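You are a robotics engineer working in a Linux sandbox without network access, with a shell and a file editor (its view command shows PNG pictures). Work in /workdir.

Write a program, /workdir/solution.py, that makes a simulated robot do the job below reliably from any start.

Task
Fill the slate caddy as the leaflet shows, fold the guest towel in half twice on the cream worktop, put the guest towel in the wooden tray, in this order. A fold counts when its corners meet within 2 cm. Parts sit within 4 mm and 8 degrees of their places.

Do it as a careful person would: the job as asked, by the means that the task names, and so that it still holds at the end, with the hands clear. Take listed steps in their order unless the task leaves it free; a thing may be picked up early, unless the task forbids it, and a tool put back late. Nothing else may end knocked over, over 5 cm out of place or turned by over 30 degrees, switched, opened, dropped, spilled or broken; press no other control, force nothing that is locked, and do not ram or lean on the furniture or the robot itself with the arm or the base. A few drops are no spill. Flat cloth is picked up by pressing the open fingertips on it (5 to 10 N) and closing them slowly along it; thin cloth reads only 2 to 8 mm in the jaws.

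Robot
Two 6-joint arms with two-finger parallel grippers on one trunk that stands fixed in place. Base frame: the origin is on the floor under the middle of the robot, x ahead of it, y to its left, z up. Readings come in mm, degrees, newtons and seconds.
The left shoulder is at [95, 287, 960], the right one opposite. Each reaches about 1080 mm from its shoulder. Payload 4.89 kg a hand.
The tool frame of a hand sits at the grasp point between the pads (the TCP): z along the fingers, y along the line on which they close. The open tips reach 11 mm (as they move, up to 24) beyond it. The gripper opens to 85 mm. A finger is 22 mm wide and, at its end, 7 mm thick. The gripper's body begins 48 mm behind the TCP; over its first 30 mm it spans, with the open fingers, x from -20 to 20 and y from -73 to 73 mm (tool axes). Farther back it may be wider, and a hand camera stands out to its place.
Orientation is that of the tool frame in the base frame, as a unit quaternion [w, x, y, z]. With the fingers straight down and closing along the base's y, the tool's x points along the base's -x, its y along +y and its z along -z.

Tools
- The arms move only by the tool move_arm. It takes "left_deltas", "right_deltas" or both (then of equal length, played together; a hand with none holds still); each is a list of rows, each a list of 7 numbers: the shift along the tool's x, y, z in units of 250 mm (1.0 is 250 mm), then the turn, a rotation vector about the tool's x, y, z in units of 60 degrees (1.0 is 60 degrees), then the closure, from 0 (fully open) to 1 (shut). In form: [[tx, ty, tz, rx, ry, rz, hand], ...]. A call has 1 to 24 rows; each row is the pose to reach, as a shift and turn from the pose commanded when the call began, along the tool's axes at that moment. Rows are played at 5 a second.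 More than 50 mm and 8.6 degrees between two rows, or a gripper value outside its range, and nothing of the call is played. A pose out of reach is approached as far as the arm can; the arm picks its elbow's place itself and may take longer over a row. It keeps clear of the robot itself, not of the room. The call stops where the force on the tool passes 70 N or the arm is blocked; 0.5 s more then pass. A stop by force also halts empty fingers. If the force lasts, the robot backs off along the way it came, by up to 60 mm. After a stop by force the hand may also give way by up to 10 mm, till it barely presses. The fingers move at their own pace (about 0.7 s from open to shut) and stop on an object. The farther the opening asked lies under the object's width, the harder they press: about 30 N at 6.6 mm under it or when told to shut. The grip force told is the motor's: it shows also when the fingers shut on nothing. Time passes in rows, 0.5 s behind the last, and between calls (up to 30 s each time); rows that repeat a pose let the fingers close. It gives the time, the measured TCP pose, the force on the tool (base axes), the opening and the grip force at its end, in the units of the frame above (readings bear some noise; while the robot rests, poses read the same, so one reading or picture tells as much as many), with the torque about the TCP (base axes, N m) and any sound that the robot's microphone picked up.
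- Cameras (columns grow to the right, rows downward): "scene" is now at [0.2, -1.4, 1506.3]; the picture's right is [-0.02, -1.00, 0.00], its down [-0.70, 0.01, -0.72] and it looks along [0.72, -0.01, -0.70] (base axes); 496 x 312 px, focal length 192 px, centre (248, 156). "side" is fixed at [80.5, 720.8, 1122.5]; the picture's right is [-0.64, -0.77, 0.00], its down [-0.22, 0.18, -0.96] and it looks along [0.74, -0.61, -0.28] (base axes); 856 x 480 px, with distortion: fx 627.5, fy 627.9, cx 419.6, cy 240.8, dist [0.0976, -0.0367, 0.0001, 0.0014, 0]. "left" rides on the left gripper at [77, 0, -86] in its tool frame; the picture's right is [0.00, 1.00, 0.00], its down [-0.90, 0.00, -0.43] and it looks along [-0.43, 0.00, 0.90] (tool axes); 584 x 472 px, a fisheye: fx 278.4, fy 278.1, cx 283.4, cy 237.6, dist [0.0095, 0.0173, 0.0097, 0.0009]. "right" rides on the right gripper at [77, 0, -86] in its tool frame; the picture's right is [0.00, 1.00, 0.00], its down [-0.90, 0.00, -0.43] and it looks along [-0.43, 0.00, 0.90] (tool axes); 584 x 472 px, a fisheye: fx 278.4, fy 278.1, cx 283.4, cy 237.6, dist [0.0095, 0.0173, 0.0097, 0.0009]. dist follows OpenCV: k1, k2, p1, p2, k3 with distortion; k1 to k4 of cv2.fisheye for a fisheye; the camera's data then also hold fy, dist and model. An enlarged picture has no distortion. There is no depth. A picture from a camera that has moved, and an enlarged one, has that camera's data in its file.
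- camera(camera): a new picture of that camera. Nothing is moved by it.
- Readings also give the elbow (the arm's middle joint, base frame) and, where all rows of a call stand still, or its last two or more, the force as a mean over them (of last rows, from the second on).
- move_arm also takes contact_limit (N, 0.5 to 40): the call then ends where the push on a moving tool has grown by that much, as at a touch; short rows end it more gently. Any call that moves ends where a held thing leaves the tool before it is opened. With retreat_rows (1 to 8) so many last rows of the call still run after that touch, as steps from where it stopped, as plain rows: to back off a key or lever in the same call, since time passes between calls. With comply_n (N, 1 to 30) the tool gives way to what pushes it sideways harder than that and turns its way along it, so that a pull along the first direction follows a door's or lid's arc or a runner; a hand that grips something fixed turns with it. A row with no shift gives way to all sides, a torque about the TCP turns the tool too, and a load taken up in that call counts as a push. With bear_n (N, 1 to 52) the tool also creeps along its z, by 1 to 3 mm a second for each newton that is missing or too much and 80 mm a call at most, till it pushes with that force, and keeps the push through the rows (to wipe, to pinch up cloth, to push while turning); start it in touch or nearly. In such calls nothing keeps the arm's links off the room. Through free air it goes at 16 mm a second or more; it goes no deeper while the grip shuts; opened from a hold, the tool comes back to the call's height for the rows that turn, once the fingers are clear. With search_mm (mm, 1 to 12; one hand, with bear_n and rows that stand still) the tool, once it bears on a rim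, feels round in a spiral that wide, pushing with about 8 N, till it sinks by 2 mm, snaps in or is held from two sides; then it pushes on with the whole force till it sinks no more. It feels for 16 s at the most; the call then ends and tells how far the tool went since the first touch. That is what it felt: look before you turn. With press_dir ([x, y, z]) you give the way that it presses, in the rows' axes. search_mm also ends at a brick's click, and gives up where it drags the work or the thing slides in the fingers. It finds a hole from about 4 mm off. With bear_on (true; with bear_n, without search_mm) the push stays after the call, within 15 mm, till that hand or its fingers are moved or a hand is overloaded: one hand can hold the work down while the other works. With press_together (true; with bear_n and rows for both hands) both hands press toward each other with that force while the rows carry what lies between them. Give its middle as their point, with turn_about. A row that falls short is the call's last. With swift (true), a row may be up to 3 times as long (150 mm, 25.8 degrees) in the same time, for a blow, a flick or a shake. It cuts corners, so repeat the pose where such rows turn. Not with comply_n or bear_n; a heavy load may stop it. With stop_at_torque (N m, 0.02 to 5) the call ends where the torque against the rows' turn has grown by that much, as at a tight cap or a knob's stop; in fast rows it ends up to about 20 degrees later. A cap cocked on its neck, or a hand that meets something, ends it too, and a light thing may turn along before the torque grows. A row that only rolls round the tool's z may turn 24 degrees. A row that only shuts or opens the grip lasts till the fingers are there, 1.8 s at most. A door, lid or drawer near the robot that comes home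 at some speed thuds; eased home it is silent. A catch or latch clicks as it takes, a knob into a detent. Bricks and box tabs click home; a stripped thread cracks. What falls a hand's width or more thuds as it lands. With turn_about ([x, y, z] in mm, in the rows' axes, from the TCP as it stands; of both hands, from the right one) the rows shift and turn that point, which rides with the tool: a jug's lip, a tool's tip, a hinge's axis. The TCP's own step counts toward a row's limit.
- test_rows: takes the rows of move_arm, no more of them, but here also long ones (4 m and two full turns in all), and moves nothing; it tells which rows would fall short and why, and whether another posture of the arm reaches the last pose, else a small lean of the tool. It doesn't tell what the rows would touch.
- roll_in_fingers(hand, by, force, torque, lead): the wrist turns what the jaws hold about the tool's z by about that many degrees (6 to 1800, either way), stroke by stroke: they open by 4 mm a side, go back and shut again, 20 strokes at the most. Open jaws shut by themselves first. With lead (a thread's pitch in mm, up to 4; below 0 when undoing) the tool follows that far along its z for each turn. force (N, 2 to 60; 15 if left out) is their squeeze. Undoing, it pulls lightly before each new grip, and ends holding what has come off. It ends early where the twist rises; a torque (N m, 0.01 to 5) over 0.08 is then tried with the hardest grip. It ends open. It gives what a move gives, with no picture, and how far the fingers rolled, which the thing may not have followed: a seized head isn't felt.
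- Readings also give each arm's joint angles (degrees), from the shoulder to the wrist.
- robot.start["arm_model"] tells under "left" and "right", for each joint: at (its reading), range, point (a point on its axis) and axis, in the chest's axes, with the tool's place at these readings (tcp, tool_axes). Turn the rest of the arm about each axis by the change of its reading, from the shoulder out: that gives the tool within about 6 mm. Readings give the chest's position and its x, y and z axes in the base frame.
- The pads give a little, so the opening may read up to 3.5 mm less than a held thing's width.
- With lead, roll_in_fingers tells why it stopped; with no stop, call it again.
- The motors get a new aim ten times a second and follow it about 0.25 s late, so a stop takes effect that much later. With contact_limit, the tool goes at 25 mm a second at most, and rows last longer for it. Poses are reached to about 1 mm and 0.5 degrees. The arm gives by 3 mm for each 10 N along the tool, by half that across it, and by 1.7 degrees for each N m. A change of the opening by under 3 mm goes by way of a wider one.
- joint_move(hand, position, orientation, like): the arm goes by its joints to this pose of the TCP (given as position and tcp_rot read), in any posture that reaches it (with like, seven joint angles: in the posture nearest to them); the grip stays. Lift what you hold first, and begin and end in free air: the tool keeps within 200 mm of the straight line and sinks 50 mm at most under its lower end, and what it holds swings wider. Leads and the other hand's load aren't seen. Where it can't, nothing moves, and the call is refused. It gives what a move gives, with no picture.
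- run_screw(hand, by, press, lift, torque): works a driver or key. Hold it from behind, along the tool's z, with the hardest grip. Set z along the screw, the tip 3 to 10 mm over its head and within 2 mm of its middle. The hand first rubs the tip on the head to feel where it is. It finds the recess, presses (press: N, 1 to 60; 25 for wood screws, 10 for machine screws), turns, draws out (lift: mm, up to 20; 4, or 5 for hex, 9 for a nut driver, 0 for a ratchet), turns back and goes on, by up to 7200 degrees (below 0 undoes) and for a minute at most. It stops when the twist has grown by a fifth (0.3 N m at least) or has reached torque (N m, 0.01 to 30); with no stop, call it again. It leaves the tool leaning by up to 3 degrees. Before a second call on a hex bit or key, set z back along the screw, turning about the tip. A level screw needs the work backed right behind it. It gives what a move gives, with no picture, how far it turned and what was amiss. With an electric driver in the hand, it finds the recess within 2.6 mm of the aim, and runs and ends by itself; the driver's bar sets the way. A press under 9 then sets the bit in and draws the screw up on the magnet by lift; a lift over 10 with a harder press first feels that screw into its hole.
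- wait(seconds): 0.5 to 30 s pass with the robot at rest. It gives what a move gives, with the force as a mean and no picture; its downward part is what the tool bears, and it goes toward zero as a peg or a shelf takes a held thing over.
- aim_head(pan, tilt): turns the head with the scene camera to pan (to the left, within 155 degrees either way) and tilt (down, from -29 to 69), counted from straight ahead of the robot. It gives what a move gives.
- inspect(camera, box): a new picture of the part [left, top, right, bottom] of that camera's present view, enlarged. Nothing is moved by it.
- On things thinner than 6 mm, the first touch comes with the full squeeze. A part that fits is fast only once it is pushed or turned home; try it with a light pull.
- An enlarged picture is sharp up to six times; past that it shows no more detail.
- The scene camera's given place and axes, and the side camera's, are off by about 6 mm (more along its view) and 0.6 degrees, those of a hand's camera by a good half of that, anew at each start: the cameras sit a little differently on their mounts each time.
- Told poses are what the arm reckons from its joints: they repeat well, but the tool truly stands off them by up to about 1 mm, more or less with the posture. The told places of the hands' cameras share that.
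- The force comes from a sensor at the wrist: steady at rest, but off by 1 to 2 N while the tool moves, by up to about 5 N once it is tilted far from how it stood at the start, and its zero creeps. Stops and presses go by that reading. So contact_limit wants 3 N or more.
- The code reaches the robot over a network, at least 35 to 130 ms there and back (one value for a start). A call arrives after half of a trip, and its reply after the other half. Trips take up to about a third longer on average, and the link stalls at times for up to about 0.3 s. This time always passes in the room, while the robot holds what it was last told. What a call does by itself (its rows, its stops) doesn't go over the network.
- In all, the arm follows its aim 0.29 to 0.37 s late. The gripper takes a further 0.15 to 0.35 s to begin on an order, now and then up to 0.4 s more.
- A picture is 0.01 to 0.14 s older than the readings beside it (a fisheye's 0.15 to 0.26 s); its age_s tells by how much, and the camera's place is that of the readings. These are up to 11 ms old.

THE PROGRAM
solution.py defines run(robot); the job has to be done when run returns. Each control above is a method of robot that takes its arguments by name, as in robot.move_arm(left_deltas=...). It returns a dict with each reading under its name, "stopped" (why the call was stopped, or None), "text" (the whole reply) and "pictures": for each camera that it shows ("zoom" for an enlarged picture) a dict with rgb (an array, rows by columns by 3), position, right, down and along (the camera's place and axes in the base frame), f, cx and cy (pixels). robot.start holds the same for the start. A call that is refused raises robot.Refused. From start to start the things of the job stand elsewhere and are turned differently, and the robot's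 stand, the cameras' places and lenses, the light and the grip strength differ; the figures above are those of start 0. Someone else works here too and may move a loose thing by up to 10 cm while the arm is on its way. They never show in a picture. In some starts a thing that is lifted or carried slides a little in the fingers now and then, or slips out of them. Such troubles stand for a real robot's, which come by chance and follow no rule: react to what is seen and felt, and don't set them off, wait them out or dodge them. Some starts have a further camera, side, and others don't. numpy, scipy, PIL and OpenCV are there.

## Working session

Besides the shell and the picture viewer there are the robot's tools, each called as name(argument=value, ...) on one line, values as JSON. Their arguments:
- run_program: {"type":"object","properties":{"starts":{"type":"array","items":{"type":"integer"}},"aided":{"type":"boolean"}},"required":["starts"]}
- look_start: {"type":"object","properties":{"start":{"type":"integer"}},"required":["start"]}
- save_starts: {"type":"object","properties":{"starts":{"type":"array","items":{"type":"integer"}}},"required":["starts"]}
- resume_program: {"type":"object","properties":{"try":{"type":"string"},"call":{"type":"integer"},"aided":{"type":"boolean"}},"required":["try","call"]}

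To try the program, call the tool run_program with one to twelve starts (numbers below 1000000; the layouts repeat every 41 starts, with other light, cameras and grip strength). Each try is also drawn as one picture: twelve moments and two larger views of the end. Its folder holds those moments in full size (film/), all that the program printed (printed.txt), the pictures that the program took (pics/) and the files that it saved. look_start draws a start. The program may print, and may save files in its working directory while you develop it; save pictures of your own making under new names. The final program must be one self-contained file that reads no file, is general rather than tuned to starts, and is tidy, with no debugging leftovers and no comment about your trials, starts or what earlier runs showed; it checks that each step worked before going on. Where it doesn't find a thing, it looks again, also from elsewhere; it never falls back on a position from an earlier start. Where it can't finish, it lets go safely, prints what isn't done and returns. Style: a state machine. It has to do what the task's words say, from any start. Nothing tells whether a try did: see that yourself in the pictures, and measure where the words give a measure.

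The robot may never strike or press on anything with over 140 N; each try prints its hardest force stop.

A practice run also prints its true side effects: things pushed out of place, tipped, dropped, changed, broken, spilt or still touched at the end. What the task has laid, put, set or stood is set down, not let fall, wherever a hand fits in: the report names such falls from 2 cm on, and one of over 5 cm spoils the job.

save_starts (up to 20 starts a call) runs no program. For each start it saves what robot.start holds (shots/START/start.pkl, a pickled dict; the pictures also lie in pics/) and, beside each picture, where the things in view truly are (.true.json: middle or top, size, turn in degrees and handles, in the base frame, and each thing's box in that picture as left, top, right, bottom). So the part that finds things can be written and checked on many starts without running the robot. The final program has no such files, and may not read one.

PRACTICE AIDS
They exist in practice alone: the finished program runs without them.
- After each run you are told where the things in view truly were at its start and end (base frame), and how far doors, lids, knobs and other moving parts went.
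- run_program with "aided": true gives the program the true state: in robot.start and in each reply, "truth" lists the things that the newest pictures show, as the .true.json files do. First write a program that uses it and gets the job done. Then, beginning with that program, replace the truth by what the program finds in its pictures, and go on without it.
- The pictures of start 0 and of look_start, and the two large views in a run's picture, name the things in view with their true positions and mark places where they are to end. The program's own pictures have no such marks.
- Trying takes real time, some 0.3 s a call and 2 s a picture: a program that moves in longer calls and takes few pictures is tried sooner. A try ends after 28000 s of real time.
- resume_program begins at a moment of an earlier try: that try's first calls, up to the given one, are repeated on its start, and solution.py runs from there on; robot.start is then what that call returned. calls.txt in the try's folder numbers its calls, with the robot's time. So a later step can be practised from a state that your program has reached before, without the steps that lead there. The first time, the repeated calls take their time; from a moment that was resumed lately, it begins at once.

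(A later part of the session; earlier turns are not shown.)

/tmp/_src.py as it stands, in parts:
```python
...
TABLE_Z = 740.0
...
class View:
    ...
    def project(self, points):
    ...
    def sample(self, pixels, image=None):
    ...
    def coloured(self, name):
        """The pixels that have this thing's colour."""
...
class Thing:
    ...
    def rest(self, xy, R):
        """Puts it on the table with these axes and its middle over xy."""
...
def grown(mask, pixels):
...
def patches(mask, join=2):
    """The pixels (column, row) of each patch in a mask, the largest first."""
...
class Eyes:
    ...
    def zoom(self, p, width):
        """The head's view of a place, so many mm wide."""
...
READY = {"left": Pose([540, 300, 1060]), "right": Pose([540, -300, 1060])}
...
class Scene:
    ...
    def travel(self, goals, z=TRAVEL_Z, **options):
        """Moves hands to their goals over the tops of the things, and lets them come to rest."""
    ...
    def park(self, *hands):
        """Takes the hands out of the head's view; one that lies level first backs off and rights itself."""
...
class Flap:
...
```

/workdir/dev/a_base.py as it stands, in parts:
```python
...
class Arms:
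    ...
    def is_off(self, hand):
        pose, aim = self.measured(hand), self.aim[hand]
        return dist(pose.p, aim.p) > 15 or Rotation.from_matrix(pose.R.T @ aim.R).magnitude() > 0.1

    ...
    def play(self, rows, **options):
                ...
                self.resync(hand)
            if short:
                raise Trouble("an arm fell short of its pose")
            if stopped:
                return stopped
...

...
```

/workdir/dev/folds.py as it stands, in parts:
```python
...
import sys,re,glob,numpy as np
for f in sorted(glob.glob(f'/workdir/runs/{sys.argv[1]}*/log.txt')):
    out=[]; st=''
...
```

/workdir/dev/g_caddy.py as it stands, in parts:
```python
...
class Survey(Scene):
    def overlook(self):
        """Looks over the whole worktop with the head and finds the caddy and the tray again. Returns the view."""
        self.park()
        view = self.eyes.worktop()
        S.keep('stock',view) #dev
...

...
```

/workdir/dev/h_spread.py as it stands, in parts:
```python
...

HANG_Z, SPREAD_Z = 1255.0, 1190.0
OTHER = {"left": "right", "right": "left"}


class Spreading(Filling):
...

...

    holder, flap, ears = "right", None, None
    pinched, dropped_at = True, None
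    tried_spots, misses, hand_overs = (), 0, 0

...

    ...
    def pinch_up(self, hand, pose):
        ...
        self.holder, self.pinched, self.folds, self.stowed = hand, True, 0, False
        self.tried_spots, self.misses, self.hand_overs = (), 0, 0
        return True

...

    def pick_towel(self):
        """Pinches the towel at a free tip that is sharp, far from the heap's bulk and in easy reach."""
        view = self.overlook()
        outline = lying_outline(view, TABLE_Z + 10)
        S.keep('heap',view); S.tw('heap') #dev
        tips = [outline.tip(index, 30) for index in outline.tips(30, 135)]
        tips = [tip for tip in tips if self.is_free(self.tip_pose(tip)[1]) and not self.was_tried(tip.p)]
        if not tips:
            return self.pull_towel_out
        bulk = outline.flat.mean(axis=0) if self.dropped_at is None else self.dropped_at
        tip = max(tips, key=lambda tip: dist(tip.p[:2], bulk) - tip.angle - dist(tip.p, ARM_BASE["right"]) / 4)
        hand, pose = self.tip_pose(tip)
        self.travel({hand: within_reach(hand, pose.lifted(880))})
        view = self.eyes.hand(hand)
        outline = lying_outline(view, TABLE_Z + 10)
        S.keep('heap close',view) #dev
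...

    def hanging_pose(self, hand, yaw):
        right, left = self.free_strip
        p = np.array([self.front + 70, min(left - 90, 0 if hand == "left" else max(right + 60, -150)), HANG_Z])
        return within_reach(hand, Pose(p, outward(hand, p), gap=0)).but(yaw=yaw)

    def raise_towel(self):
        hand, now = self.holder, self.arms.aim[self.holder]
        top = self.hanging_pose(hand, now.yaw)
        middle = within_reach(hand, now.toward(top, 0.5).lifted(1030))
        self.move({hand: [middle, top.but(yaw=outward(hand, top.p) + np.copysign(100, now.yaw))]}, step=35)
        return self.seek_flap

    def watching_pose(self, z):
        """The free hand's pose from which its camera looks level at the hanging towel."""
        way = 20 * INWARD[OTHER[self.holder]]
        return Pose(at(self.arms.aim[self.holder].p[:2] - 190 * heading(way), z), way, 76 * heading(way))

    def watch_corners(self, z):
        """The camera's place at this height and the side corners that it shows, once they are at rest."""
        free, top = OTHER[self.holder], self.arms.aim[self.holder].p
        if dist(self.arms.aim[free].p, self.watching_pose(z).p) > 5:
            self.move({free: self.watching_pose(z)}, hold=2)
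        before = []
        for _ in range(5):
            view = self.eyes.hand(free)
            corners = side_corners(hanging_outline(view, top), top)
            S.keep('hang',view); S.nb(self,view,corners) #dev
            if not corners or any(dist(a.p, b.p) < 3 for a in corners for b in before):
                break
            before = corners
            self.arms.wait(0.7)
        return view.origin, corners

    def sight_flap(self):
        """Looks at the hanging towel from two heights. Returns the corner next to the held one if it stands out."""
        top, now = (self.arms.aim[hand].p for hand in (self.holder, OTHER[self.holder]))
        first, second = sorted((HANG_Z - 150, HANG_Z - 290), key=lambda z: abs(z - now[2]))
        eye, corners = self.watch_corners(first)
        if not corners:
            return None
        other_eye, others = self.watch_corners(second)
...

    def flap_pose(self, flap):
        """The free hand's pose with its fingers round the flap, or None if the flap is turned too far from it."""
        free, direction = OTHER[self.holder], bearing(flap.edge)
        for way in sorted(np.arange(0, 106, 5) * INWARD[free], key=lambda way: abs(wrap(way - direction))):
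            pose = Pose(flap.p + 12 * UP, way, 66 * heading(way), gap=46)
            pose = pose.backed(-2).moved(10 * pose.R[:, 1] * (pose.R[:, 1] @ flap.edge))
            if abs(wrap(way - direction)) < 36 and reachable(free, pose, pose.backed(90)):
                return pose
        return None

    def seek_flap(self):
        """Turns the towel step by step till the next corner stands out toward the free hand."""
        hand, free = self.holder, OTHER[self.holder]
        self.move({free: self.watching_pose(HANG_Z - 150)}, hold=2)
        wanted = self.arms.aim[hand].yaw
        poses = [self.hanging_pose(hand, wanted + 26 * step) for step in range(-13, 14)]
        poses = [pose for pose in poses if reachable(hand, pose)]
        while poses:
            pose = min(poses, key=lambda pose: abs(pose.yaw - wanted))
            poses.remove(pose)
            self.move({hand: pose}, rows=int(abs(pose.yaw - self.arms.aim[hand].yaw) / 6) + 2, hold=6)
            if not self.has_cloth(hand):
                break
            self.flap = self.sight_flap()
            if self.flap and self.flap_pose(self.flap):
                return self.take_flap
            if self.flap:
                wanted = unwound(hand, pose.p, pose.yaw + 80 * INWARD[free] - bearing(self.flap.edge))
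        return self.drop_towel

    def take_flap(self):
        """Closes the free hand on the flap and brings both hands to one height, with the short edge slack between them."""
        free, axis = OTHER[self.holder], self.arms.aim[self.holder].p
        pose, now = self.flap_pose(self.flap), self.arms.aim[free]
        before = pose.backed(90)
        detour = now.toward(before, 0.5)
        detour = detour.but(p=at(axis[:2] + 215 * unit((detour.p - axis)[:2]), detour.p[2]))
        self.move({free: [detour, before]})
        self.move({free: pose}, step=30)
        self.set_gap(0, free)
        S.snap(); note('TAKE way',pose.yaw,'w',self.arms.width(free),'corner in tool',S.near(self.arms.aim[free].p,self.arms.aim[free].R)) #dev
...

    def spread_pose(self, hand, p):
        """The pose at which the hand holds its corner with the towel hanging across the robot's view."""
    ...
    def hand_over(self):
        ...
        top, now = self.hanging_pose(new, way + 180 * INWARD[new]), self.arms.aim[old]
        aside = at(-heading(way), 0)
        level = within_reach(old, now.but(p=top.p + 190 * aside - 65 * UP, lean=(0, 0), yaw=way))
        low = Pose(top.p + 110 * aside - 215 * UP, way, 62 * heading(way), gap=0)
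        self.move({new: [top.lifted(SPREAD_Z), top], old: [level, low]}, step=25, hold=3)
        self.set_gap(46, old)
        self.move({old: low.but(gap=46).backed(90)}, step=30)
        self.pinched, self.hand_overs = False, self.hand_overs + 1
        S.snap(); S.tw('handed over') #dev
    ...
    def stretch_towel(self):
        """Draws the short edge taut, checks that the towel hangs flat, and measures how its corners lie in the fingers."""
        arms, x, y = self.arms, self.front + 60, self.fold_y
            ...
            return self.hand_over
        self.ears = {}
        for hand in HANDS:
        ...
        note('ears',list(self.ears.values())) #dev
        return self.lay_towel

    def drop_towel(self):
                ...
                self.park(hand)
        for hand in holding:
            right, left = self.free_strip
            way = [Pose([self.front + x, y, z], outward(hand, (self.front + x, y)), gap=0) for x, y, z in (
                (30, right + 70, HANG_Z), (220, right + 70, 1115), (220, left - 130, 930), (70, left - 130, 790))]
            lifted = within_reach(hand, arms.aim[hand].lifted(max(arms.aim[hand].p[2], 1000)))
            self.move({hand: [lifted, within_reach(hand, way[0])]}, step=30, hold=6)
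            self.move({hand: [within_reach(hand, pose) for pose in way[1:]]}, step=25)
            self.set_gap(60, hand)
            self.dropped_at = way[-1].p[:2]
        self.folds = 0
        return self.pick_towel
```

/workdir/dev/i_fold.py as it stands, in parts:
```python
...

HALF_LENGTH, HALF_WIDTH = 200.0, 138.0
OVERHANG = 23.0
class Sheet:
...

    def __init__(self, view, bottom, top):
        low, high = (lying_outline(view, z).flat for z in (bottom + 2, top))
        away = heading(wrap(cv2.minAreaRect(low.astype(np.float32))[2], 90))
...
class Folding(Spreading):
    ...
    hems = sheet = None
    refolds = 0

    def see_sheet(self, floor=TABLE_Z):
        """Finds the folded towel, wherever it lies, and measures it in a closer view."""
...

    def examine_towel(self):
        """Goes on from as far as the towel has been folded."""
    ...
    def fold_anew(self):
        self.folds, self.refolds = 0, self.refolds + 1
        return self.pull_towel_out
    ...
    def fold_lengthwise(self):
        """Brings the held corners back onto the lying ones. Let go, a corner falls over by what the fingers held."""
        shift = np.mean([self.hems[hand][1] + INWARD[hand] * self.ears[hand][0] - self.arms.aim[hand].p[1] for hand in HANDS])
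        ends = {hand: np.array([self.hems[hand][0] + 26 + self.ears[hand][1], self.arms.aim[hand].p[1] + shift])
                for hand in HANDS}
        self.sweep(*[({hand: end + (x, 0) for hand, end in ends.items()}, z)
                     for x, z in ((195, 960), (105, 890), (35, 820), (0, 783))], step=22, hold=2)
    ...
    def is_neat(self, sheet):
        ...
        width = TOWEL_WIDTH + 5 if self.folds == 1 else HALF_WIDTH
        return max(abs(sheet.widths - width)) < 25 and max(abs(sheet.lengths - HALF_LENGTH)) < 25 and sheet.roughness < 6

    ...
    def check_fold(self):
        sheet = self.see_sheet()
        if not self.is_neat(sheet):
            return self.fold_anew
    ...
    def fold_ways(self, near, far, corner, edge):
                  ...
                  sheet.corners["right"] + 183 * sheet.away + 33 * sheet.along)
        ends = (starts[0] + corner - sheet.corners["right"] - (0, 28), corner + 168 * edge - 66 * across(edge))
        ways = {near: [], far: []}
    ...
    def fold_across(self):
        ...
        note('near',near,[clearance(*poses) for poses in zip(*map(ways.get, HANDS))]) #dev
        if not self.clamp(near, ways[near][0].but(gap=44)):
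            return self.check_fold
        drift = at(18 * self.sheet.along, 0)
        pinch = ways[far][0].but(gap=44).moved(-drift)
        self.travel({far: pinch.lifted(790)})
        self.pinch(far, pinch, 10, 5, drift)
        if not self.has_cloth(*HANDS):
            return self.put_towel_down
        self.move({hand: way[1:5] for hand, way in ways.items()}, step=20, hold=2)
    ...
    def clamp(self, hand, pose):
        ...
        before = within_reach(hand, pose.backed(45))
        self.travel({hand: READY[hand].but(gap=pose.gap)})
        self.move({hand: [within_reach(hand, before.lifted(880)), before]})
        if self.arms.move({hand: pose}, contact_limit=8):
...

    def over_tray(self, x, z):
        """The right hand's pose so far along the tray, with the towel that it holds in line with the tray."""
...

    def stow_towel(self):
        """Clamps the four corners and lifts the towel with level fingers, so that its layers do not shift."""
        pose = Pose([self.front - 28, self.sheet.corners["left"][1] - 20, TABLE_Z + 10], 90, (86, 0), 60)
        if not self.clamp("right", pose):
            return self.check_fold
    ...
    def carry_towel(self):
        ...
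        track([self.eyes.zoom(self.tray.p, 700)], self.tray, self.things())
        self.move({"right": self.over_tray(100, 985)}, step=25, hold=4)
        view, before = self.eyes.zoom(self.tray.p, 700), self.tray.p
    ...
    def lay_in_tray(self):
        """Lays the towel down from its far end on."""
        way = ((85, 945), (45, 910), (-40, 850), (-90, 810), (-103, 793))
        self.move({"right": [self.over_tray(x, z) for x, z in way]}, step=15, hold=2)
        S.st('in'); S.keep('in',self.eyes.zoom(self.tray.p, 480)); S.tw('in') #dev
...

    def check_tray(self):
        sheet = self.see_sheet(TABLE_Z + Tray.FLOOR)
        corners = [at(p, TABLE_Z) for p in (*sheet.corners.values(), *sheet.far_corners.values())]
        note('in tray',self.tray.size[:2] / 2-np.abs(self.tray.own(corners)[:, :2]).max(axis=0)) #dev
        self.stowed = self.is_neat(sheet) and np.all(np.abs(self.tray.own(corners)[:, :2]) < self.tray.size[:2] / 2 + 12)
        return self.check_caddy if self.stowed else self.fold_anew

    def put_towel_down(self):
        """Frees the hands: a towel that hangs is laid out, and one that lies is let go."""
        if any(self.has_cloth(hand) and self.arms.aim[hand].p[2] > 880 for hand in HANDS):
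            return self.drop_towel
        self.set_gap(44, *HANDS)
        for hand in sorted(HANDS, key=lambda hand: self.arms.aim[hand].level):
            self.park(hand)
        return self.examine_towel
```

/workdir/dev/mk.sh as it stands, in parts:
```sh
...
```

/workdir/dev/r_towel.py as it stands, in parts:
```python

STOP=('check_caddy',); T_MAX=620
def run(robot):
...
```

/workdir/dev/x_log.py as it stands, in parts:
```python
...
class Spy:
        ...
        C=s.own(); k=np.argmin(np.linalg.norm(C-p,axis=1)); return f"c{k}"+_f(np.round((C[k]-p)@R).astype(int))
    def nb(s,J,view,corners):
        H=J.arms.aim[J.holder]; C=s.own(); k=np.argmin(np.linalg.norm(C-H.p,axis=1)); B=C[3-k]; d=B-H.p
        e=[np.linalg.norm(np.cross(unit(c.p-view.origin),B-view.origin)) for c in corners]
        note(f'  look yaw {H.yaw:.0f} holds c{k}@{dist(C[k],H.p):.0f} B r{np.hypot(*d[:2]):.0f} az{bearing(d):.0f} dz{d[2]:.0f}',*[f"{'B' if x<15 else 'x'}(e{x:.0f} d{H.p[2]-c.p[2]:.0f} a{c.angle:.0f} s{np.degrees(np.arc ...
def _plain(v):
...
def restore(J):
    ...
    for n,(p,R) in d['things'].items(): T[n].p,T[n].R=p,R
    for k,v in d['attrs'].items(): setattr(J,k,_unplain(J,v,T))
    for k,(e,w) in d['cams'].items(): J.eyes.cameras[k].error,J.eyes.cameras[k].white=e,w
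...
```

```bash
cd /workdir; cp -r dev /tmp/dev_031; python3 - <<'E'
def sub(p,a,b,n=1):
    s=open(p).read(); assert s.count(a)>=1,(p,a[:60]); open(p,'w').write(s.replace(a,b) if n==0 else s.replace(a,b,n))
def between(p,a,b,new):
    s=open(p).read(); i=s.index(a); j=s.index(b,i) if b else len(s); open(p,'w').write(s[:i]+new+s[j:])
sub('dev/a_base.py','dist(pose.p, aim.p) > 15 or Rotation.from_matrix(pose.R.T @ aim.R).magnitude() > 0.1','dist(pose.p, aim.p) > 25 or Rotation.from_matrix(pose.R.T @ aim.R).magnitude() > 0.12')
sub('dev/a_base.py','''            if short:
''','''            if short:
                note('SHORT',self.readings['text'][:330]) #dev
''')
H='dev/h_spread.py'
sub(H,'''HANG_Z, SPREAD_Z = 1255.0, 1190.0
''','''HANG_Z, SPREAD_Z = 1255.0, 1190.0
WATCH_WAYS, WATCH_HEIGHTS = (10.0, 42.0, 74.0, 105.0), (HANG_Z - 165, HANG_Z - 305)
ONE_LAYER = 3.6
''')
sub(H,'pinched, dropped_at = True, None','pinched, tail = True, None')
sub(H,'''        self.tried_spots, self.misses, self.hand_overs = (), 0, 0
        return True''','''        self.tail, self.tried_spots, self.misses, self.hand_overs = None, (), 0, 0
        return True''')
between(H,'    def pick_towel(self):','        hand, pose = self.tip_pose(tip)','''    def pick_towel(self):
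        """Pinches the towel at a sharp, free tip: where its tail was laid, or else far from its bulk and in easy reach."""
        view = self.overlook()
        outline = lying_outline(view, TABLE_Z + 10)
        S.keep('heap',view); S.tw('heap') #dev
        tips = [outline.tip(index, 30) for index in outline.tips(30, 135)]
        tips = [tip for tip in tips if self.is_free(self.tip_pose(tip)[1]) and not self.was_tried(tip.p)]
        if not tips:
            return self.pull_towel_out
        if self.tail is None:
            bulk = outline.points.mean(axis=0)
            tip = max(tips, key=lambda tip: dist(tip.p, bulk) - tip.angle - dist(tip.p, ARM_BASE["right"]) / 4)
        else:
            tip = min(tips, key=lambda tip: dist(tip.p[:2], self.tail) + tip.angle)
''')
between(H,'    def hanging_pose(','    def flap_pose(','''    def hanging_pose(self, hand, yaw):
        right, left = self.free_strip
        p = np.array([self.front + 75, min(left - 90, 20 if hand == "left" else max(right + 60, -150)), HANG_Z])
        return within_reach(hand, Pose(p, outward(hand, p), gap=0)).but(yaw=yaw)

    def raise_towel(self):
        hand, now = self.holder, self.arms.aim[self.holder]
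        top = self.hanging_pose(hand, now.yaw)
        self.move({hand: [within_reach(hand, now.toward(top, 0.5).lifted(1030)), top]}, step=35)
        return self.seek_flap

    def go_round(self, pose, **options):
        """Takes the free hand to the pose on an arc round the hanging towel."""
        free, axis = OTHER[self.holder], self.arms.aim[self.holder].p[:2]
        now = self.arms.aim[free]
        steps = int(abs(pose.yaw - now.yaw) / 36) + 1
        way = [now.toward(pose, k / steps) for k in range(1, steps)]
        way = [step.but(p=at(axis + 200 * unit(step.p[:2] - axis), step.p[2])) for step in way]
        self.move({free: way + [pose]}, **options)

    def watch_corners(self, way, z):
        """Looks level at the hanging towel. Returns the camera's place and the side corners, once they are at rest."""
        free, top = OTHER[self.holder], self.arms.aim[self.holder].p
        ahead = heading(way * INWARD[free])
        self.go_round(Pose(at(top[:2] - 190 * ahead, z), way * INWARD[free], 68 * ahead), hold=2)
        before = []
        for _ in range(4):
            view = self.eyes.hand(free)
            corners = side_corners(hanging_outline(view, top), top)
            S.keep('hang',view); S.nb(self,view,corners,way) #dev
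            if not corners or any(dist(a.p, b.p) < 4 for a in corners for b in before):
                break
            before = corners
            self.arms.wait(0.5)
        return view.origin, corners

    def sight_flap(self, first_way):
        """Goes round the towel till views from two heights show the corner next to the held one, and returns it."""
        top = self.arms.aim[self.holder].p
        for way in sorted(WATCH_WAYS, key=lambda way: abs(way - first_way)):
            first, second = sorted(WATCH_HEIGHTS, key=lambda z: abs(z - self.arms.aim[OTHER[self.holder]].p[2]))
            eye, corners = self.watch_corners(way, first)
            if corners:
                other_eye, others = self.watch_corners(way, second)
                flaps = [Flap((eye, other_eye), (a, b)) for a in corners for b in others]
                for f in flaps: note('   flap',f.p-top,'d',dist(f.p,top),'doubt',f.doubt,'dir',bearing(f.edge),'slope',np.degrees(np.arcsin(f.edge[2])),'err',S.near(f.p)) #dev
                flaps = [flap for flap in flaps if flap.fits_under(top)]
                if flaps:
                    return max(flaps, key=lambda flap: flap.p[2])
        return None

''')
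between(H,'    def flap_pose(','    def spread_pose(','''    def flap_pose(self, flap):
        """The free hand's pose with its fingers round the flap, or None if the flap is turned too far from it."""
        free, direction = OTHER[self.holder], bearing(flap.edge)
        gap = np.interp(dist(flap.p[:2], self.arms.aim[self.holder].p[:2]), (50, 70), (32, 46))
        for way in sorted(np.arange(0, 106, 5) * INWARD[free], key=lambda way: abs(wrap(way - direction))):
            pose = Pose(flap.p + 12 * UP, way, 66 * heading(way), gap)
            pose = pose.backed(-2).moved(10 * pose.R[:, 1] * (pose.R[:, 1] @ flap.edge))
            if abs(wrap(way - direction)) < 30 and reachable(free, pose, pose.backed(90)):
                return pose
        return None

    def turn_towel(self, turns):
        """Turns the hanging towel gently by the first of these angles that the wrist allows, and returns that angle."""
        hand, now = self.holder, self.arms.aim[self.holder]
        angle = next(angle for angle in (*turns, 0.0) if reachable(hand, now.but(yaw=now.yaw + angle), spare=0.0))
        shares = (1 - np.cos(np.linspace(0, np.pi, min(int(abs(angle) / 4.5) + 4, 25))[1:])) / 2
        self.arms.play({hand: [now.but(yaw=now.yaw + share * angle) for share in shares]})
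        return angle

    def seek_flap(self):
        """Turns the towel till the next corner stands out toward the free hand."""
        side, way = INWARD[OTHER[self.holder]], WATCH_WAYS[0]
        for _ in range(4 if self.pinched else 8):
            if not self.has_cloth(self.holder):
                break
            self.flap = self.sight_flap(way)
            if self.flap is None:
                self.turn_towel((60.0, -150.0))
                way = side * self.arms.aim[OTHER[self.holder]].yaw
            elif self.flap_pose(self.flap):
                return self.take_flap
            else:
                direction = bearing(self.flap.edge)
                turns = [side * aim - direction + lap for aim in (25, 90) for lap in (-360, 0, 360)]
                way = (side * (direction + self.turn_towel(sorted(turns, key=abs))) + 110) % 180 - 20
        return self.drop_towel

    def take_flap(self):
        """Closes the free hand on the flap, and makes sure that it holds a single layer."""
        free, pose = OTHER[self.holder], self.flap_pose(self.flap)
        self.go_round(pose.backed(90))
        self.move({free: pose}, step=30)
        self.set_gap(0, free)
        S.snap(); note('TAKE way',pose.yaw,'w',self.arms.width(free),'corner in tool',S.near(self.arms.aim[free].p,self.arms.aim[free].R)) #dev
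        if not self.has_cloth(free) or self.arms.width(free) > ONE_LAYER:
            self.move({free: [pose, pose.backed(100)]}, step=30)
            self.misses += 1
            return self.seek_flap if self.misses < 4 else self.drop_towel
        self.holder = free
        return self.hand_over if self.pinched else self.stretch_towel

''')
between(H,'        aside = at(-heading(way), 0)','        self.move({new: [top.lifted','''        aside, scale = at(-heading(way), 0), min(1.0, dist(now.p, self.arms.aim[new].p) / 245)
        level = within_reach(old, Pose(top.p + scale * 190 * aside - 65 * UP, way, gap=0))
        low = Pose(top.p + scale * (110 * aside - 215 * UP), way, 62 * heading(way), gap=0)
''')
sub(H,'self.pinched, self.hand_overs = False, self.hand_overs + 1','self.pinched, self.misses, self.hand_overs = False, 0, self.hand_overs + 1')
between(H,'        self.ears = {}','        return self.lay_towel','''        across_top = points[abs(SPREAD_Z - 45 - points[:, 2]) < 8, 1]
        self.off_centre = np.clip((across_top.min() + across_top.max()) / 2 - y, -10, 10)
        note('off centre',self.off_centre) #dev
''')
sub(H,'holder, flap, ears = "right", None, None','holder, flap, off_centre = "right", None, 0.0')
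sub(H,'and measures how its corners lie in the fingers.','and measures how it lies between the hands.')
between(H,'        for hand in holding:',None,'''        for hand in holding:
            right, left = self.free_strip
            first, last = (right + 90, left - 130) if hand == "right" else (left - 115, right + 120)
            way = [Pose([self.front + x, y, z], outward(hand, (self.front + x, y)), gap=0) for x, y, z in (
                (60, first, HANG_Z), (120, first, 1110), (250, first, 1100), (225, last, 930), (100, last, 790))]
            lifted = within_reach(hand, arms.aim[hand].lifted(max(arms.aim[hand].p[2], 1000)))
            self.move({hand: [lifted, within_reach(hand, way[0])]}, step=30, hold=6)
            self.move({hand: [within_reach(hand, pose) for pose in way[1:]]}, step=25)
            self.set_gap(60, hand)
            self.tail = np.array([self.front + 80, first])
        self.folds = 0
        return self.pick_towel
''')
F='dev/i_fold.py'
sub(F,'''    refolds = 0
''','')
sub(F,'self.folds, self.refolds = 0, self.refolds + 1','self.folds = 0')
between(F,'        shift = np.mean([self.hems','        self.sweep(*[({hand: end','''        shift = np.mean([self.hems[hand][1] - self.arms.aim[hand].p[1] for hand in HANDS]) - self.off_centre
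        ends = {hand: np.array([self.hems[hand][0] + 30, self.arms.aim[hand].p[1] + shift]) for hand in HANDS}
''')
sub(F,'HALF_LENGTH, HALF_WIDTH = 200.0, 138.0','HALF_LENGTH, HALF_WIDTH = 200.0, 140.0')
sub(F,'return max(abs(sheet.widths - width)) < 25 and max(abs(sheet.lengths - HALF_LENGTH)) < 25 and sheet.roughness < 6','''return (max(abs(sheet.widths - width)) < 18 and -25 < min(sheet.lengths) - HALF_LENGTH
                and max(sheet.lengths) - HALF_LENGTH < 18 and sheet.roughness < 5)''')
sub(F,'''ends = (starts[0] + corner - sheet.corners["right"] - (0, 28), corner''','''ends = (starts[0] + corner - sheet.corners["right"] + (4, -22), corner''')
sub(F,'''        if not self.clamp(near, ways[near][0].but(gap=44)):
            return self.check_fold
        drift = at(18 * self.sheet.along, 0)
        pinch = ways[far][0].but(gap=44).moved(-drift)
        self.travel({far: pinch.lifted(790)})
''','''        drift = at(18 * self.sheet.along, 0)
        pinch = ways[far][0].but(gap=44).moved(-drift)
        self.travel({far: pinch.lifted(790), near: READY[near].but(gap=44)})
        if not self.clamp(near, ways[near][0].but(gap=44)):
            return self.check_fold
''')
sub(F,'''        self.travel({hand: READY[hand].but(gap=pose.gap)})
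        self.move({hand: [within_reach''','''        self.move({hand: [within_reach''')
sub(F,'''        if not self.clamp("right", pose):''','''        self.travel({"right": READY["right"].but(gap=pose.gap)})
        if not self.clamp("right", pose):''')
between(F,'    def over_tray(','    def stow_towel(','''    def over_tray(self, x, y, z):
        """The right hand's pose so far along and across the tray, with the towel that it holds in line with the tray."""
        angle = wrap(bearing(self.tray.R[:, 0]), 180)
        p = self.tray.p[:2] + x * heading(angle) + y * across(heading(angle))
        return within_reach("right", Pose(at(p, z), 90 + angle, 78 * heading(angle), 0), spare=0.0)

''')
sub(F,'self.over_tray(100, 985)','self.over_tray(100, 5, 985)')
sub(F,'''        """Lays the towel down from its far end on."""
        way = ((85, 945), (45, 910), (-40, 850), (-90, 810), (-103, 793))
        self.move({"right": [self.over_tray(x, z) for x, z in way]}, step=15, hold=2)''','''        """Lays the towel down from its far end on, which hangs right under the held corners."""
        way = ((85, 5, 945), (45, 18, 910), (-40, 40, 850), (-90, 48, 810), (-103, 50, 793))
        self.move({"right": [self.over_tray(*place) for place in way]}, step=15, hold=2)''')
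between(F,'    def see_sheet(','    def examine_towel(','''    def see_towel(self):
        """Finds the lying towel, wherever it is, and returns a closer view of it."""
        view = self.eyes.zoom(lying_outline(self.overlook(), TABLE_Z).points.mean(axis=0), 480)
        S.keep('sheet%d'%self.folds,view); S.tw('sheet') #dev
        return view

''')
sub(F,'''        sheet = self.see_sheet()
        if not self.is_neat''','''        self.sheet = sheet = Sheet(self.see_towel(), 15 * self.folds)
        note('sheet',list(sheet.corners.values()),list(sheet.far_corners.values()),'w',sheet.widths,'l',sheet.lengths,'skew',sheet.skew,'rough',sheet.roughness) #dev
        if not self.is_neat''')
sub(F,'''    def __init__(self, view, bottom, top):
        low, high = (lying_outline(view, z).flat for z in (bottom + 2, top))''','''    def __init__(self, view, height):
        low, high = (lying_outline(view, TABLE_Z + z).flat for z in (2, height))''')
between(F,'    def check_tray(','    def put_towel_down(','''    def check_tray(self):
        """Checks that the towel has kept its folded size and that the tray's rim shows all round it."""
        view = self.see_towel()
        outline = lying_outline(view, TABLE_Z + 20)
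        width, length = sorted(cv2.minAreaRect(outline.flat.astype(np.float32))[1])
        wood = patches(grown(view.coloured("tray"), -1), join=20) or [np.zeros((1, 2))]
        rim = cv2.convexHull(wood[0].astype(np.float32))
        inside = np.mean([cv2.pointPolygonTest(rim, pixel, True) > -6 for pixel in view.project(outline.points).tolist()])
        note('in tray',width,length,inside) #dev
        self.stowed = inside > 0.85 and abs(width - HALF_WIDTH) < 28 and -20 < length - HALF_LENGTH < 50
        return self.check_caddy if self.stowed else self.fold_anew

''')
sub(F,'''        for hand in sorted(HANDS, key=lambda hand: self.arms.aim[hand].level):
            self.park(hand)
''','''        self.park()
''')
sub('dev/x_log.py','def nb(s,J,view,corners):','def nb(s,J,view,corners,way):')
sub('dev/x_log.py',"note(f'  look yaw {H.yaw:.0f} holds","note(f'  look yaw {H.yaw:.0f}/{way:.0f} holds")
sub('dev/x_log.py',"for k,v in d['attrs'].items(): setattr(J,k,_unplain(J,v,T))","for k,v in d['attrs'].items(): setattr(J,k,_unplain(J,v,T))")
E
cat > /tmp/reach.py <<'E'
from vv import *
class FA:
    def __init__(s): s.aim={}
for front,ty,g in ((595,-435,363),(645,-435,406),(595,-235,369),(645,-335,504),(595,-235,499),(595,-435,515)):
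    J=Job.__new__(Job); J.arms=FA()
    Job.front=property(lambda s,f=front:f); Job.free_strip=property(lambda s,a=(ty+95,ty+95+g):a)
    out=[]
    for hand in HANDS:
        free=OTHER[hand]; top=J.hanging_pose(hand,0); J.holder=hand; J.arms.aim[hand]=top
        ys=[y for y in range(-220,220,4) if reachable(hand,top.but(yaw=y),spare=0)]
        bad=[];cl=999
        for z in WATCH_HEIGHTS:
            for way in range(10,106,5):
                a=heading(way*INWARD[free]); p=Pose(at(top.p[:2]-190*a,z),way*INWARD[free],68*a)
                if not reachable(free,p): bad.append((z,way))
                else: cl=min(cl,min(clearance(*((top.but(yaw=y),p) if hand=='left' else (p,top.but(yaw=y)))) for y in ys[::8]))
        right,left=J.free_strip
        first, last = (right + 90, left - 130) if hand == "right" else (left - 115, right + 120)
        L=[]
        for x,y,z in ((60, first, HANG_Z), (120, first, 1110), (250, first, 1100), (225, last, 930), (100, last, 790)):
            try: L.append(round(np.linalg.norm(within_reach(hand,Pose([front+x,y,z],outward(hand,(front+x,y)),gap=0)).lean)))
            except Trouble: L.append('X')
        print(front,ty,g,hand,top.p.round(),'lean',round(np.linalg.norm(top.lean)),ys[0],ys[-1],'bad',bad,'clear',round(cl),'drop',L)
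# tray check offline
for s in (4,5,9,11,12,40):
    seen=False
    for f in sorted(glob.glob(f'/workdir/runs/031_start{s}/v*.pkl')):
        d=pickle.load(open(f,'rb'))
        if d['tag']=='in': seen=True
        elif seen and d['tag']=='sheet2':
            v,T,d=loadv(f); J.see_towel=lambda:v; NS['note']=lambda *a:print(s,*a); print(J.check_tray().__name__); break
E
dev/py /tmp/reach.py
```

```text
595 -435 363 left [ 670.  -67. 1255.] lean 12 -196 136 bad [] clear 212 drop [14, 4, 24, 26, 0]
595 -435 363 right [ 670. -150. 1255.] lean 0 -152 180 bad [] clear 213 drop [0, 0, 0, 0, 0]
645 -435 406 left [ 720.  -24. 1255.] lean 14 -192 140 bad [] clear 209 drop [16, 6, 30, 38, 6]
645 -435 406 right [ 720. -150. 1255.] lean 0 -156 176 bad [] clear 213 drop [0, 0, 8, 0, 0]
595 -235 369 left [ 670.   20. 1255.] lean 4 -188 144 bad [] clear 212 drop [0, 0, 6, 0, 0]
595 -235 369 right [ 670.  -80. 1255.] lean 0 -148 184 bad [] clear 213 drop [0, 0, 10, 8, 0]
645 -335 504 left [ 720.   20. 1255.] lean 10 -188 144 bad [] clear 212 drop [0, 0, 12, 20, 0]
645 -335 504 right [ 720. -150. 1255.] lean 0 -156 176 bad [] clear 213 drop [0, 0, 12, 22, 0]
595 -235 499 left [ 670.   20. 1255.] lean 4 -188 144 bad [] clear 212 drop [0, 0, 0, 0, 0]
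595 -235 499 right [ 670.  -80. 1255.] lean 0 -148 184 bad [] clear 213 drop [0, 0, 10, 28, 0]
595 -435 515 left [ 670.   20. 1255.] lean 4 -188 144 bad [] clear 212 drop [0, 0, 10, 26, 0]
595 -435 515 right [ 670. -150. 1255.] lean 0 -152 180 bad [] clear 213 drop [0, 0, 0, 2, 0]
4 in tray 135.79098510742188 228.82740783691406 1.0
check_caddy
5 in tray 149.45233154296875 226.43563842773438 1.0
check_caddy
9 in tray 142.6902618408203 222.8839569091797 1.0
check_caddy
11 in tray 144.96322631835938 226.23684692382812 1.0
check_caddy
12 in tray 144.46238708496094 226.9728240966797 1.0
check_caddy
40 in tray 141.94517517089844 226.50282287597656 1.0
check_caddy
```

```bash
cd /workdir; sed -i 's/T_MAX=620/T_MAX=330/' dev/r_towel.py; dev/mk.sh r_towel.py
```

```text
2395 ../solution.py
```

run_program(starts=[1,22], aided=true)

```text
start 1: the program ran to its end; ended at 350 s after 246 calls; force stops 0; side effects: hk towel is still touched; picture: runs/033_start1/film.png
truly, at the start (base frame, mm): slate caddy middle [806.0, 118.0, 753.0], turned -121.0 degrees; mini shampoo middle [987.0, 254.0, 780.0], turned -167.0 degrees; mini conditioner middle [769.0, 449.0, 780.0], turned -142.0 degrees; mini lotion middle [816.0, 281.0, 780.0], turned -163.0 degrees; mini shower gel middle [779.0, 388.0, 780.0], turned 164.0 degrees; guest soap middle [922.0, 249.0, 770.0], turned -172.0 degrees; dental kit middle [704.0, 403.0, 782.0], turned 63.0 degrees; guest towel middle [768.0, -175.0, 762.0], its own corners [[797.0, -95.0, 743.0], [720.0, -204.0, 743.0], [708.0, -289.0, 745.0], [840.0, -131.0, 744.0]], 26% lying open; cream worktop top [955.0, -100.0, 740.0], turned -90.0 degrees; towel tray top [770.0, -435.0, 746.0], turned -90.0 degrees
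truly, at the end (base frame, mm): slate caddy middle [806.0, 118.0, 753.0], turned -121.0 degrees; mini shampoo middle [987.0, 254.0, 780.0], turned -167.0 degrees; mini conditioner middle [769.0, 449.0, 780.0], turned -142.0 degrees; mini lotion middle [816.0, 281.0, 780.0], turned -163.0 degrees; mini shower gel middle [779.0, 388.0, 780.0], turned 164.0 degrees; guest soap middle [922.0, 249.0, 770.0], turned -172.0 degrees; dental kit middle [704.0, 403.0, 782.0], turned 63.0 degrees; guest towel middle [703.0, -135.0, 1027.0], its own corners [[728.0, -105.0, 794.0], [657.0, -157.0, 1041.0], [656.0, -154.0, 1242.0], [636.0, -171.0, 885.0]], 11% lying open; cream worktop top [955.0, -100.0, 740.0], turned -90.0 degrees; towel tray top [770.0, -435.0, 746.0], turned -90.0 degrees; leaflet middle [1125.0, -27.0, 873.0], turned -75.0 degrees

start 22: the program ran to its end; ended at 269 s after 157 calls; force stops 0; side effects: none; picture: runs/033_start22/film.png
truly, at the start (base frame, mm): slate caddy middle [849.0, 155.0, 753.0], turned 57.0 degrees; mini shampoo middle [787.0, 319.0, 780.0], turned 6.0 degrees; mini conditioner middle [783.0, 399.0, 780.0], turned -155.0 degrees; mini lotion middle [641.0, 297.0, 780.0], turned -75.0 degrees; mini shower gel middle [838.0, 455.0, 780.0], turned -163.0 degrees; guest soap middle [899.0, 460.0, 770.0], turned 171.0 degrees; dental kit middle [952.0, 342.0, 782.0], turned -152.0 degrees; guest towel middle [758.0, -118.0, 761.0], its own corners [[801.0, -34.0, 743.0], [706.0, -136.0, 743.0], [679.0, -221.0, 749.0], [843.0, -84.0, 744.0]], 26% lying open; cream worktop top [955.0, -100.0, 740.0], turned -90.0 degrees; towel tray top [770.0, -435.0, 746.0], turned -90.0 degrees
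truly, at the end (base frame, mm): slate caddy middle [849.0, 155.0, 753.0], turned 57.0 degrees; mini shampoo middle [787.0, 319.0, 780.0], turned 6.0 degrees; mini conditioner middle [783.0, 399.0, 780.0], turned -155.0 degrees; mini lotion middle [641.0, 297.0, 780.0], turned -75.0 degrees; mini shower gel middle [838.0, 455.0, 780.0], turned -163.0 degrees; guest soap middle [899.0, 460.0, 770.0], turned 171.0 degrees; dental kit middle [952.0, 342.0, 782.0], turned -152.0 degrees; guest towel middle [766.0, -433.0, 758.0], its own corners [[666.0, -367.0, 749.0], [666.0, -363.0, 755.0], [671.0, -360.0, 760.0], [665.0, -374.0, 769.0]], 27% lying open; cream worktop top [955.0, -100.0, 740.0], turned -90.0 degrees; towel tray top [769.0, -435.0, 746.0], turned -90.0 degrees
```

```bash
cd /workdir; cat > dev/seek.sh <<'E'
#!/bin/bash
# seek.sh logfile...: compact trace of the spreading
for f in "$@"; do echo "== $f"; awk '/STATE lay_towel/{exit} {print}' $f | grep -E "\] tip |TAKE|stretched|STOP|look yaw|  flap|SHORT|STATE (drop|recover|pull)|widths" | sed -E 's/ +/ /g; s/look yaw//; s/holds //; s/^\[[0-9]+ /[/' | awk '{k=$2; if (k ~ /^-?[0-9]+\/[0-9]+$/) { b=($0~/B\(/?"*":"") ($0~/x\(/?"x":""); if (k==last) {printf "%s", (b==""?".":b); next}; last=k; printf " |%s %s %s %s%s", k,(h!=$3?$3:""),$5,$6,b; h=$3; next}; if (k=="flap") {printf " {%s dir%.0f db%.0f d%.0f}", $1,$(NF-6),$(NF-8),$(NF-10); last=""; next}; print ""; print substr($0,1,110); last=""; h=""}' | grep -v '^$'; done
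E
chmod +x dev/seek.sh; dev/seek.sh runs/033_start*/log.txt; python3 dev/folds.py 033; grep -E "in tray|off centre" runs/033*/log.txt
```

```text
== runs/033_start1/log.txt
[36s] tip [709.9 -292.1 750.0] 62.1 [[708.2 -291.4 750.0] 81.6] nearest true 2.41
 |18/10 c2@16 r106 az99***. |18/42  r109 az97 |18/74  r109 az97 |18/105  r108 az97 |78/105 c2@13 r117 az139*. |78/74  r121 az137 |78/42  r118 az138 |78/10  r118 az139 |138/10  r103 az-172 |138/42  r103 az-172**** {[92s] dir59 db15 d239} |138/74  r104 az-172**** {[98s] dir31 db2 d246} |82/105  r121 az143 |82/74  r123 az142 |82/42  r124 az142 |82/10  r124 az141
[116s] STATE drop_towel
[152s] tip [689.4 -79.5 750.0] 70.4 [[688.3 -77.5 750.0] 65.0] nearest true 4.47
 |-26/10 c2@20 r18 az64x. |-26/42  r22 az59xxxx {[179s] dir-81 db4 d237}
[185s] TAKE way -80.0 w 0.00 corner in tool c1[-3 -56 6]
 |-26/10 c2@20 r25 az59 |-26/42 c2@21 r22 az57xxxx {[197s] dir-84 db4 d237}
[205s] TAKE way -85.0 w 0.00 corner in tool c1[-3 -57 8]
 |-26/10 c2@20 r27 az58*x. |-26/42 c2@21 r22 az57xxxx {[220s] dir-68 db3 d236}
[224s] TAKE way -70.0 w 0.00 corner in tool c1[2 -52 -3]
 |-26/10 c2@20 r18 az60x*. |-26/42 c2@21 r25 az55xxxx {[240s] dir-89 db5 d237}
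[246s] TAKE way -90.0 w 0.00 corner in tool c1[-5 -58 12]
[248s] STATE drop_towel
[278s] tip [673.4 -103.9 750.0] 51.1 [[675.7 -104.4 750.0] 66.1] nearest true 5.80
 |-8/10 c2@22 r16 az139xxxx {[300s] dir-45 db70 d316} |-8/42  r17 az139 |-8/74  r17 az139 |-8/105  r17 az139x. |52/105 c2@20 r26 az169x. |52/74  r26 az169 |52/42 c2@21 r25 az171 |52/10 c2@20 r25 az171 |112/10 c2@18 r24 az-116x. |112/42  r21 az-110xxxx {[336s] dir71 db3 d250} |17/105 c2@22 r17 az-152xxxx {[350s] dir-16 db4 d246}
== runs/033_start22/log.txt
[36s] tip [680.1 -224.8 750.0] 70.9 [[677.7 -222.2 750.0] 83.2] nearest true 1.74
 |7/10 c2@15 r82 az-88**** {[58s] dir87 db2 d227} |-105/105 c2@14 r94 az170**** {[74s] dir-21 db0 d228}
[81s] TAKE way -20.0 w 2.80 corner in tool c1[13 0 3]
 |-100/10 c1@13 r82 az-48 |-100/42 c1@14 r87 az-67*. |-100/74 c1@13 r86 az-64*x**x**** {[111s] dir-44 db79 d320} {[111s] dir174 db1 d242} |-184/10  r76 az-120**** {[124s] dir118 db0 d244}
[132s] TAKE way 105.0 w 3.20 corner in tool c2[11 0 3]
[140s] stretched 259 l [654, -46, 1190] F[0.4, -2.3, -0.8] w2.8 r [654, -303, 1190] F[-0.1, 1.8, -0.6] w3.2
[142s] widths [273.7 272.3 273.5 269.6 267.1 268.4 272.6]
033_start1 
033_start22 F1 (-2,2) (-3,3) | F1 (-3,2) (-6,4) | F2 (-3,2)(3,6)(-1,-5) z28 max12 | T (0,4)(5,7)(-1,-7) z20 max15
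runs/033_start22/log.txt:[98 142s] off centre -0.51
runs/033_start22/log.txt:[157 268s] in tray 144.9 237.2 1.00
```

```bash
cd /workdir; cat > dev/hang.py <<'E'
# hang.py run_start:first:last[:step] ...: strips of hanging views (only the first picture at each place)
from vv import *
rows=[]; N=10
for spec in sys.argv[1:]:
    r,a,b,*st=spec.split(':'); fs=sorted(glob.glob(f'/workdir/runs/{r}/v*.pkl')); row=[]; D=[]
    for x in map(loadv,fs):
        if x[2]['tag']=='hang' and not(D and dist(D[-1][0].origin,x[0].origin)<5): D.append(x)
    for v,T,d in D[int(a):int(b):int(st[0]) if st else 1][:N]:
        h=max(HANDS,key=lambda h:d['aim'][h]['p'][2]); top=d['aim'][h]['p']; f=unit((top-v.origin)[:2])
        g=np.mgrid[10:-430:-1.8,170:-170:-1.8]; P=top+g[0][...,None]*UP+g[1][...,None]*at(across(f),0)
        im=v.sample(v.project(P),v.rgb); im=np.clip(im*(190/np.percentile(im,90)),0,255).astype(np.uint8)
        def px(c):
            ray=np.array(c)-v.origin; q=v.origin+ray*((top-v.origin)[:2]@f)/(ray[:2]@f)-top
            return (int((170-q[:2]@across(f))/1.8),int((10-q[2])/1.8))
        for i,c in enumerate(d['truth']['guest towel']['own_corners']):
            cv2.circle(im,px(c),4,[(255,0,0),(0,255,0),(255,255,0),(255,0,255)][i],1,cv2.LINE_AA)
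        for c in side_corners(hanging_outline(v,top),top): cv2.drawMarker(im,px(c.p),(255,255,255),cv2.MARKER_TILTED_CROSS,7)
        row.append(im)
    rows.append(np.hstack(row+[row[0]*0]*(N-len(row))))
cv2.imwrite('/workdir/out/m.png',np.vstack(rows)[...,::-1])
E
dev/py dev/hang.py 033_start1:0:10 033_start1:10:20 033_start1:20:30
```

```text
(no output)
```

View /workdir/out/m.png

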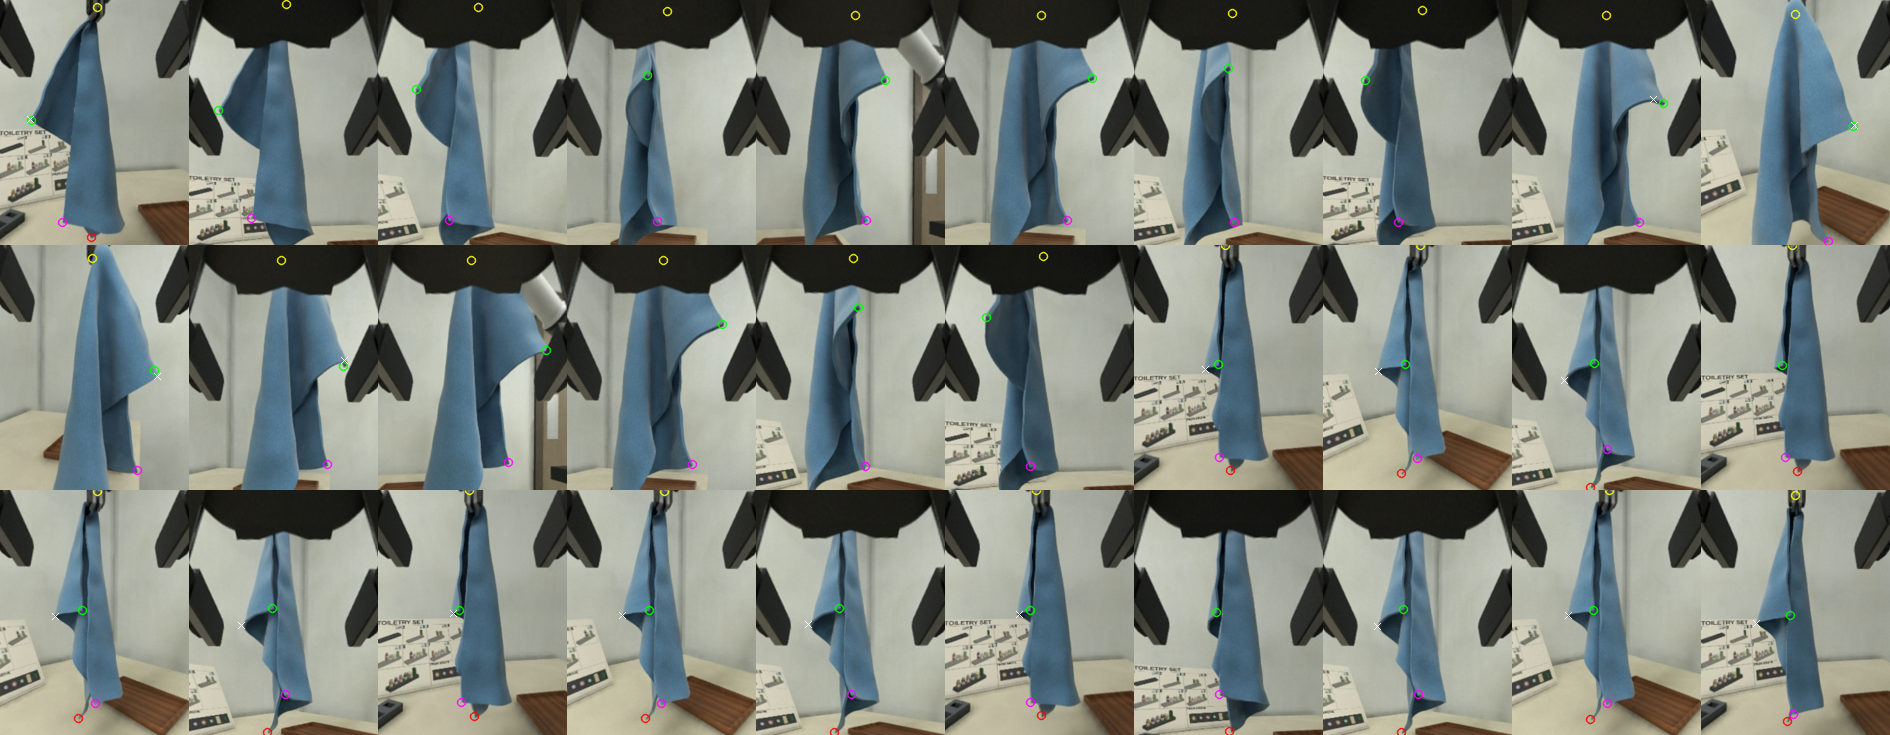

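```bash
cd /workdir; cat > dev/heaps.py <<'E'
# heaps.py glob [skip]: top-down views of the heaps (after the first skip ones)
from vv import *
ims=[]; skip=int(sys.argv[2]) if len(sys.argv)>2 else 1
for dd in sorted(glob.glob(f'/workdir/runs/{sys.argv[1]}')):
    k=0
    for f in sorted(glob.glob(dd+'/v*.pkl')):
        d=pickle.load(open(f,'rb'))
        if d['tag']!='heap': continue
        k+=1
        if k<=skip: continue
        v,T,d=loadv(f); o=lying_outline(v,750); c=o.points.mean(0)
        g=np.mgrid[250:-250:-1.7,250:-250:-1.7]; P=np.dstack([c[0]+g[0],c[1]+g[1],g[0]*0+745])
        im=v.sample(v.project(P),v.rgb); im=np.clip(im*(200/np.percentile(im,80)),0,255).astype(np.uint8)
        px=lambda q:(int((250-q[1]+c[1])/1.7),int((250-q[0]+c[0])/1.7))
        for i,q in enumerate(d['truth'].get('guest towel',{}).get('own_corners',[])):
            cv2.circle(im,px(q),4,[(255,0,0),(0,255,0),(255,255,0),(255,0,255)][i],1,cv2.LINE_AA)
        for i in o.tips(30,135): cv2.putText(im,f'{o.tip(i,30).angle:.0f}',px(o.points[i]),0,0.4,(0,0,0),1,cv2.LINE_AA)
        cv2.putText(im,f'{dd.split("start")[-1]} {d["n"]}',(3,14),0,0.5,(255,0,0),1,cv2.LINE_AA); ims.append(im)
n=min(6,len(ims)); ims+=[ims[0]*0]*(-len(ims)%n)
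cv2.imwrite('/workdir/out/m.png',np.vstack([np.hstack(ims[i:i+n]) for i in range(0,len(ims),n)])[...,::-1])
E
dev/py dev/heaps.py 033_start1 0; grep -E "  flap|towel heap" runs/033_start1/log.txt | cut -c1-150; grep -n "class Limbs" -A22 dev/c_shapes.py
```

```text
[26 32s]     towel heap [[797 -95 743] [720 -204 743] [708 -289 745] [840 -131 744]] open 0.26 top 805.0
[70 92s]    flap [-107.0 1.93 -213.9] d 239.1 doubt 15.2 dir 59.1 slope -23.0 err c1[2 -16 0]
[78 98s]    flap [-102.1 25.9 -222.6] d 246.3 doubt 2.22 dir 30.7 slope -30.1 err c1[-1 -41 7]
[100 147s]     towel heap [[715 -296 743] [836 -81 743] [688 -73 753] [767 -182 747]] open 0.38 top 788.0
[120 179s]    flap [83.1 36.0 -218.6] d 236.6 doubt 4.27 dir -80.7 slope -30.8 err c1[-72 -16 13]
[135 197s]    flap [86.4 32.0 -218.7] d 237.3 doubt 4.43 dir -84.4 slope -31.2 err c1[-73 -12 12]
[154 220s]    flap [84.2 33.5 -217.7] d 235.8 doubt 2.67 dir -68.4 slope -26.8 err c1[-71 -13 11]
[173 240s]    flap [87.9 32.3 -218.0] d 237.3 doubt 4.90 dir -88.8 slope -32.9 err c1[-76 -13 11]
[189 273s]     towel heap [[769 -250 743] [839 -82 743] [671 -101 750] [781 -199 752]] open 0.37 top 790.0
[205 300s]    flap [172.2 47.4 -260.6] d 315.9 doubt 69.5 dir -45.1 slope -33.1 err c1[-185 -36 45]
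[237 336s]    flap [-84.3 5.34 -234.9] d 249.6 doubt 3.37 dir 70.6 slope -30.6 err c1[76 -25 19]
[246 350s]    flap [-17.0 78.1 -232.4] d 245.7 doubt 3.50 dir -16.0 slope -37.2 err c1[2 -86 18]
251:class Limbs:
252-    """An arm as something that hides things."""
253-
254-    def __init__(self, hand, pose):
255-        self.p, self.radii = limbs(hand, pose) or (np.zeros((0, 3)), np.zeros(0))
256-
257-    def hides(self, eye, points):
258-        balls, ways = self.p - eye, points - eye
259-        lengths = np.linalg.norm(ways, axis=1, keepdims=True)
260-        depths = np.clip(ways / lengths @ balls.T, 0, lengths)
261-        misses = np.sum(balls ** 2, axis=1) - 2 * depths * (ways / lengths @ balls.T) + depths ** 2
262-        return np.any((misses < self.radii ** 2) & (np.linalg.norm(balls, axis=1) > self.radii + 15), axis=1)
263-
264-
265-def normals(view, points, directions):
266-    """The normals of these edges in the picture, and how little each is foreshortened."""
267-    along = view.project(points + 0.5 * directions) - view.project(points - 0.5 * directions)
268-    lengths = np.linalg.norm(along, axis=1) + 1e-9
269-    return along[:, ::-1] * (-1, 1) / lengths[:, None], lengths / lengths.max()
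270-
271-
272-def doubled(vectors):
273-    x, y = vectors.T
```

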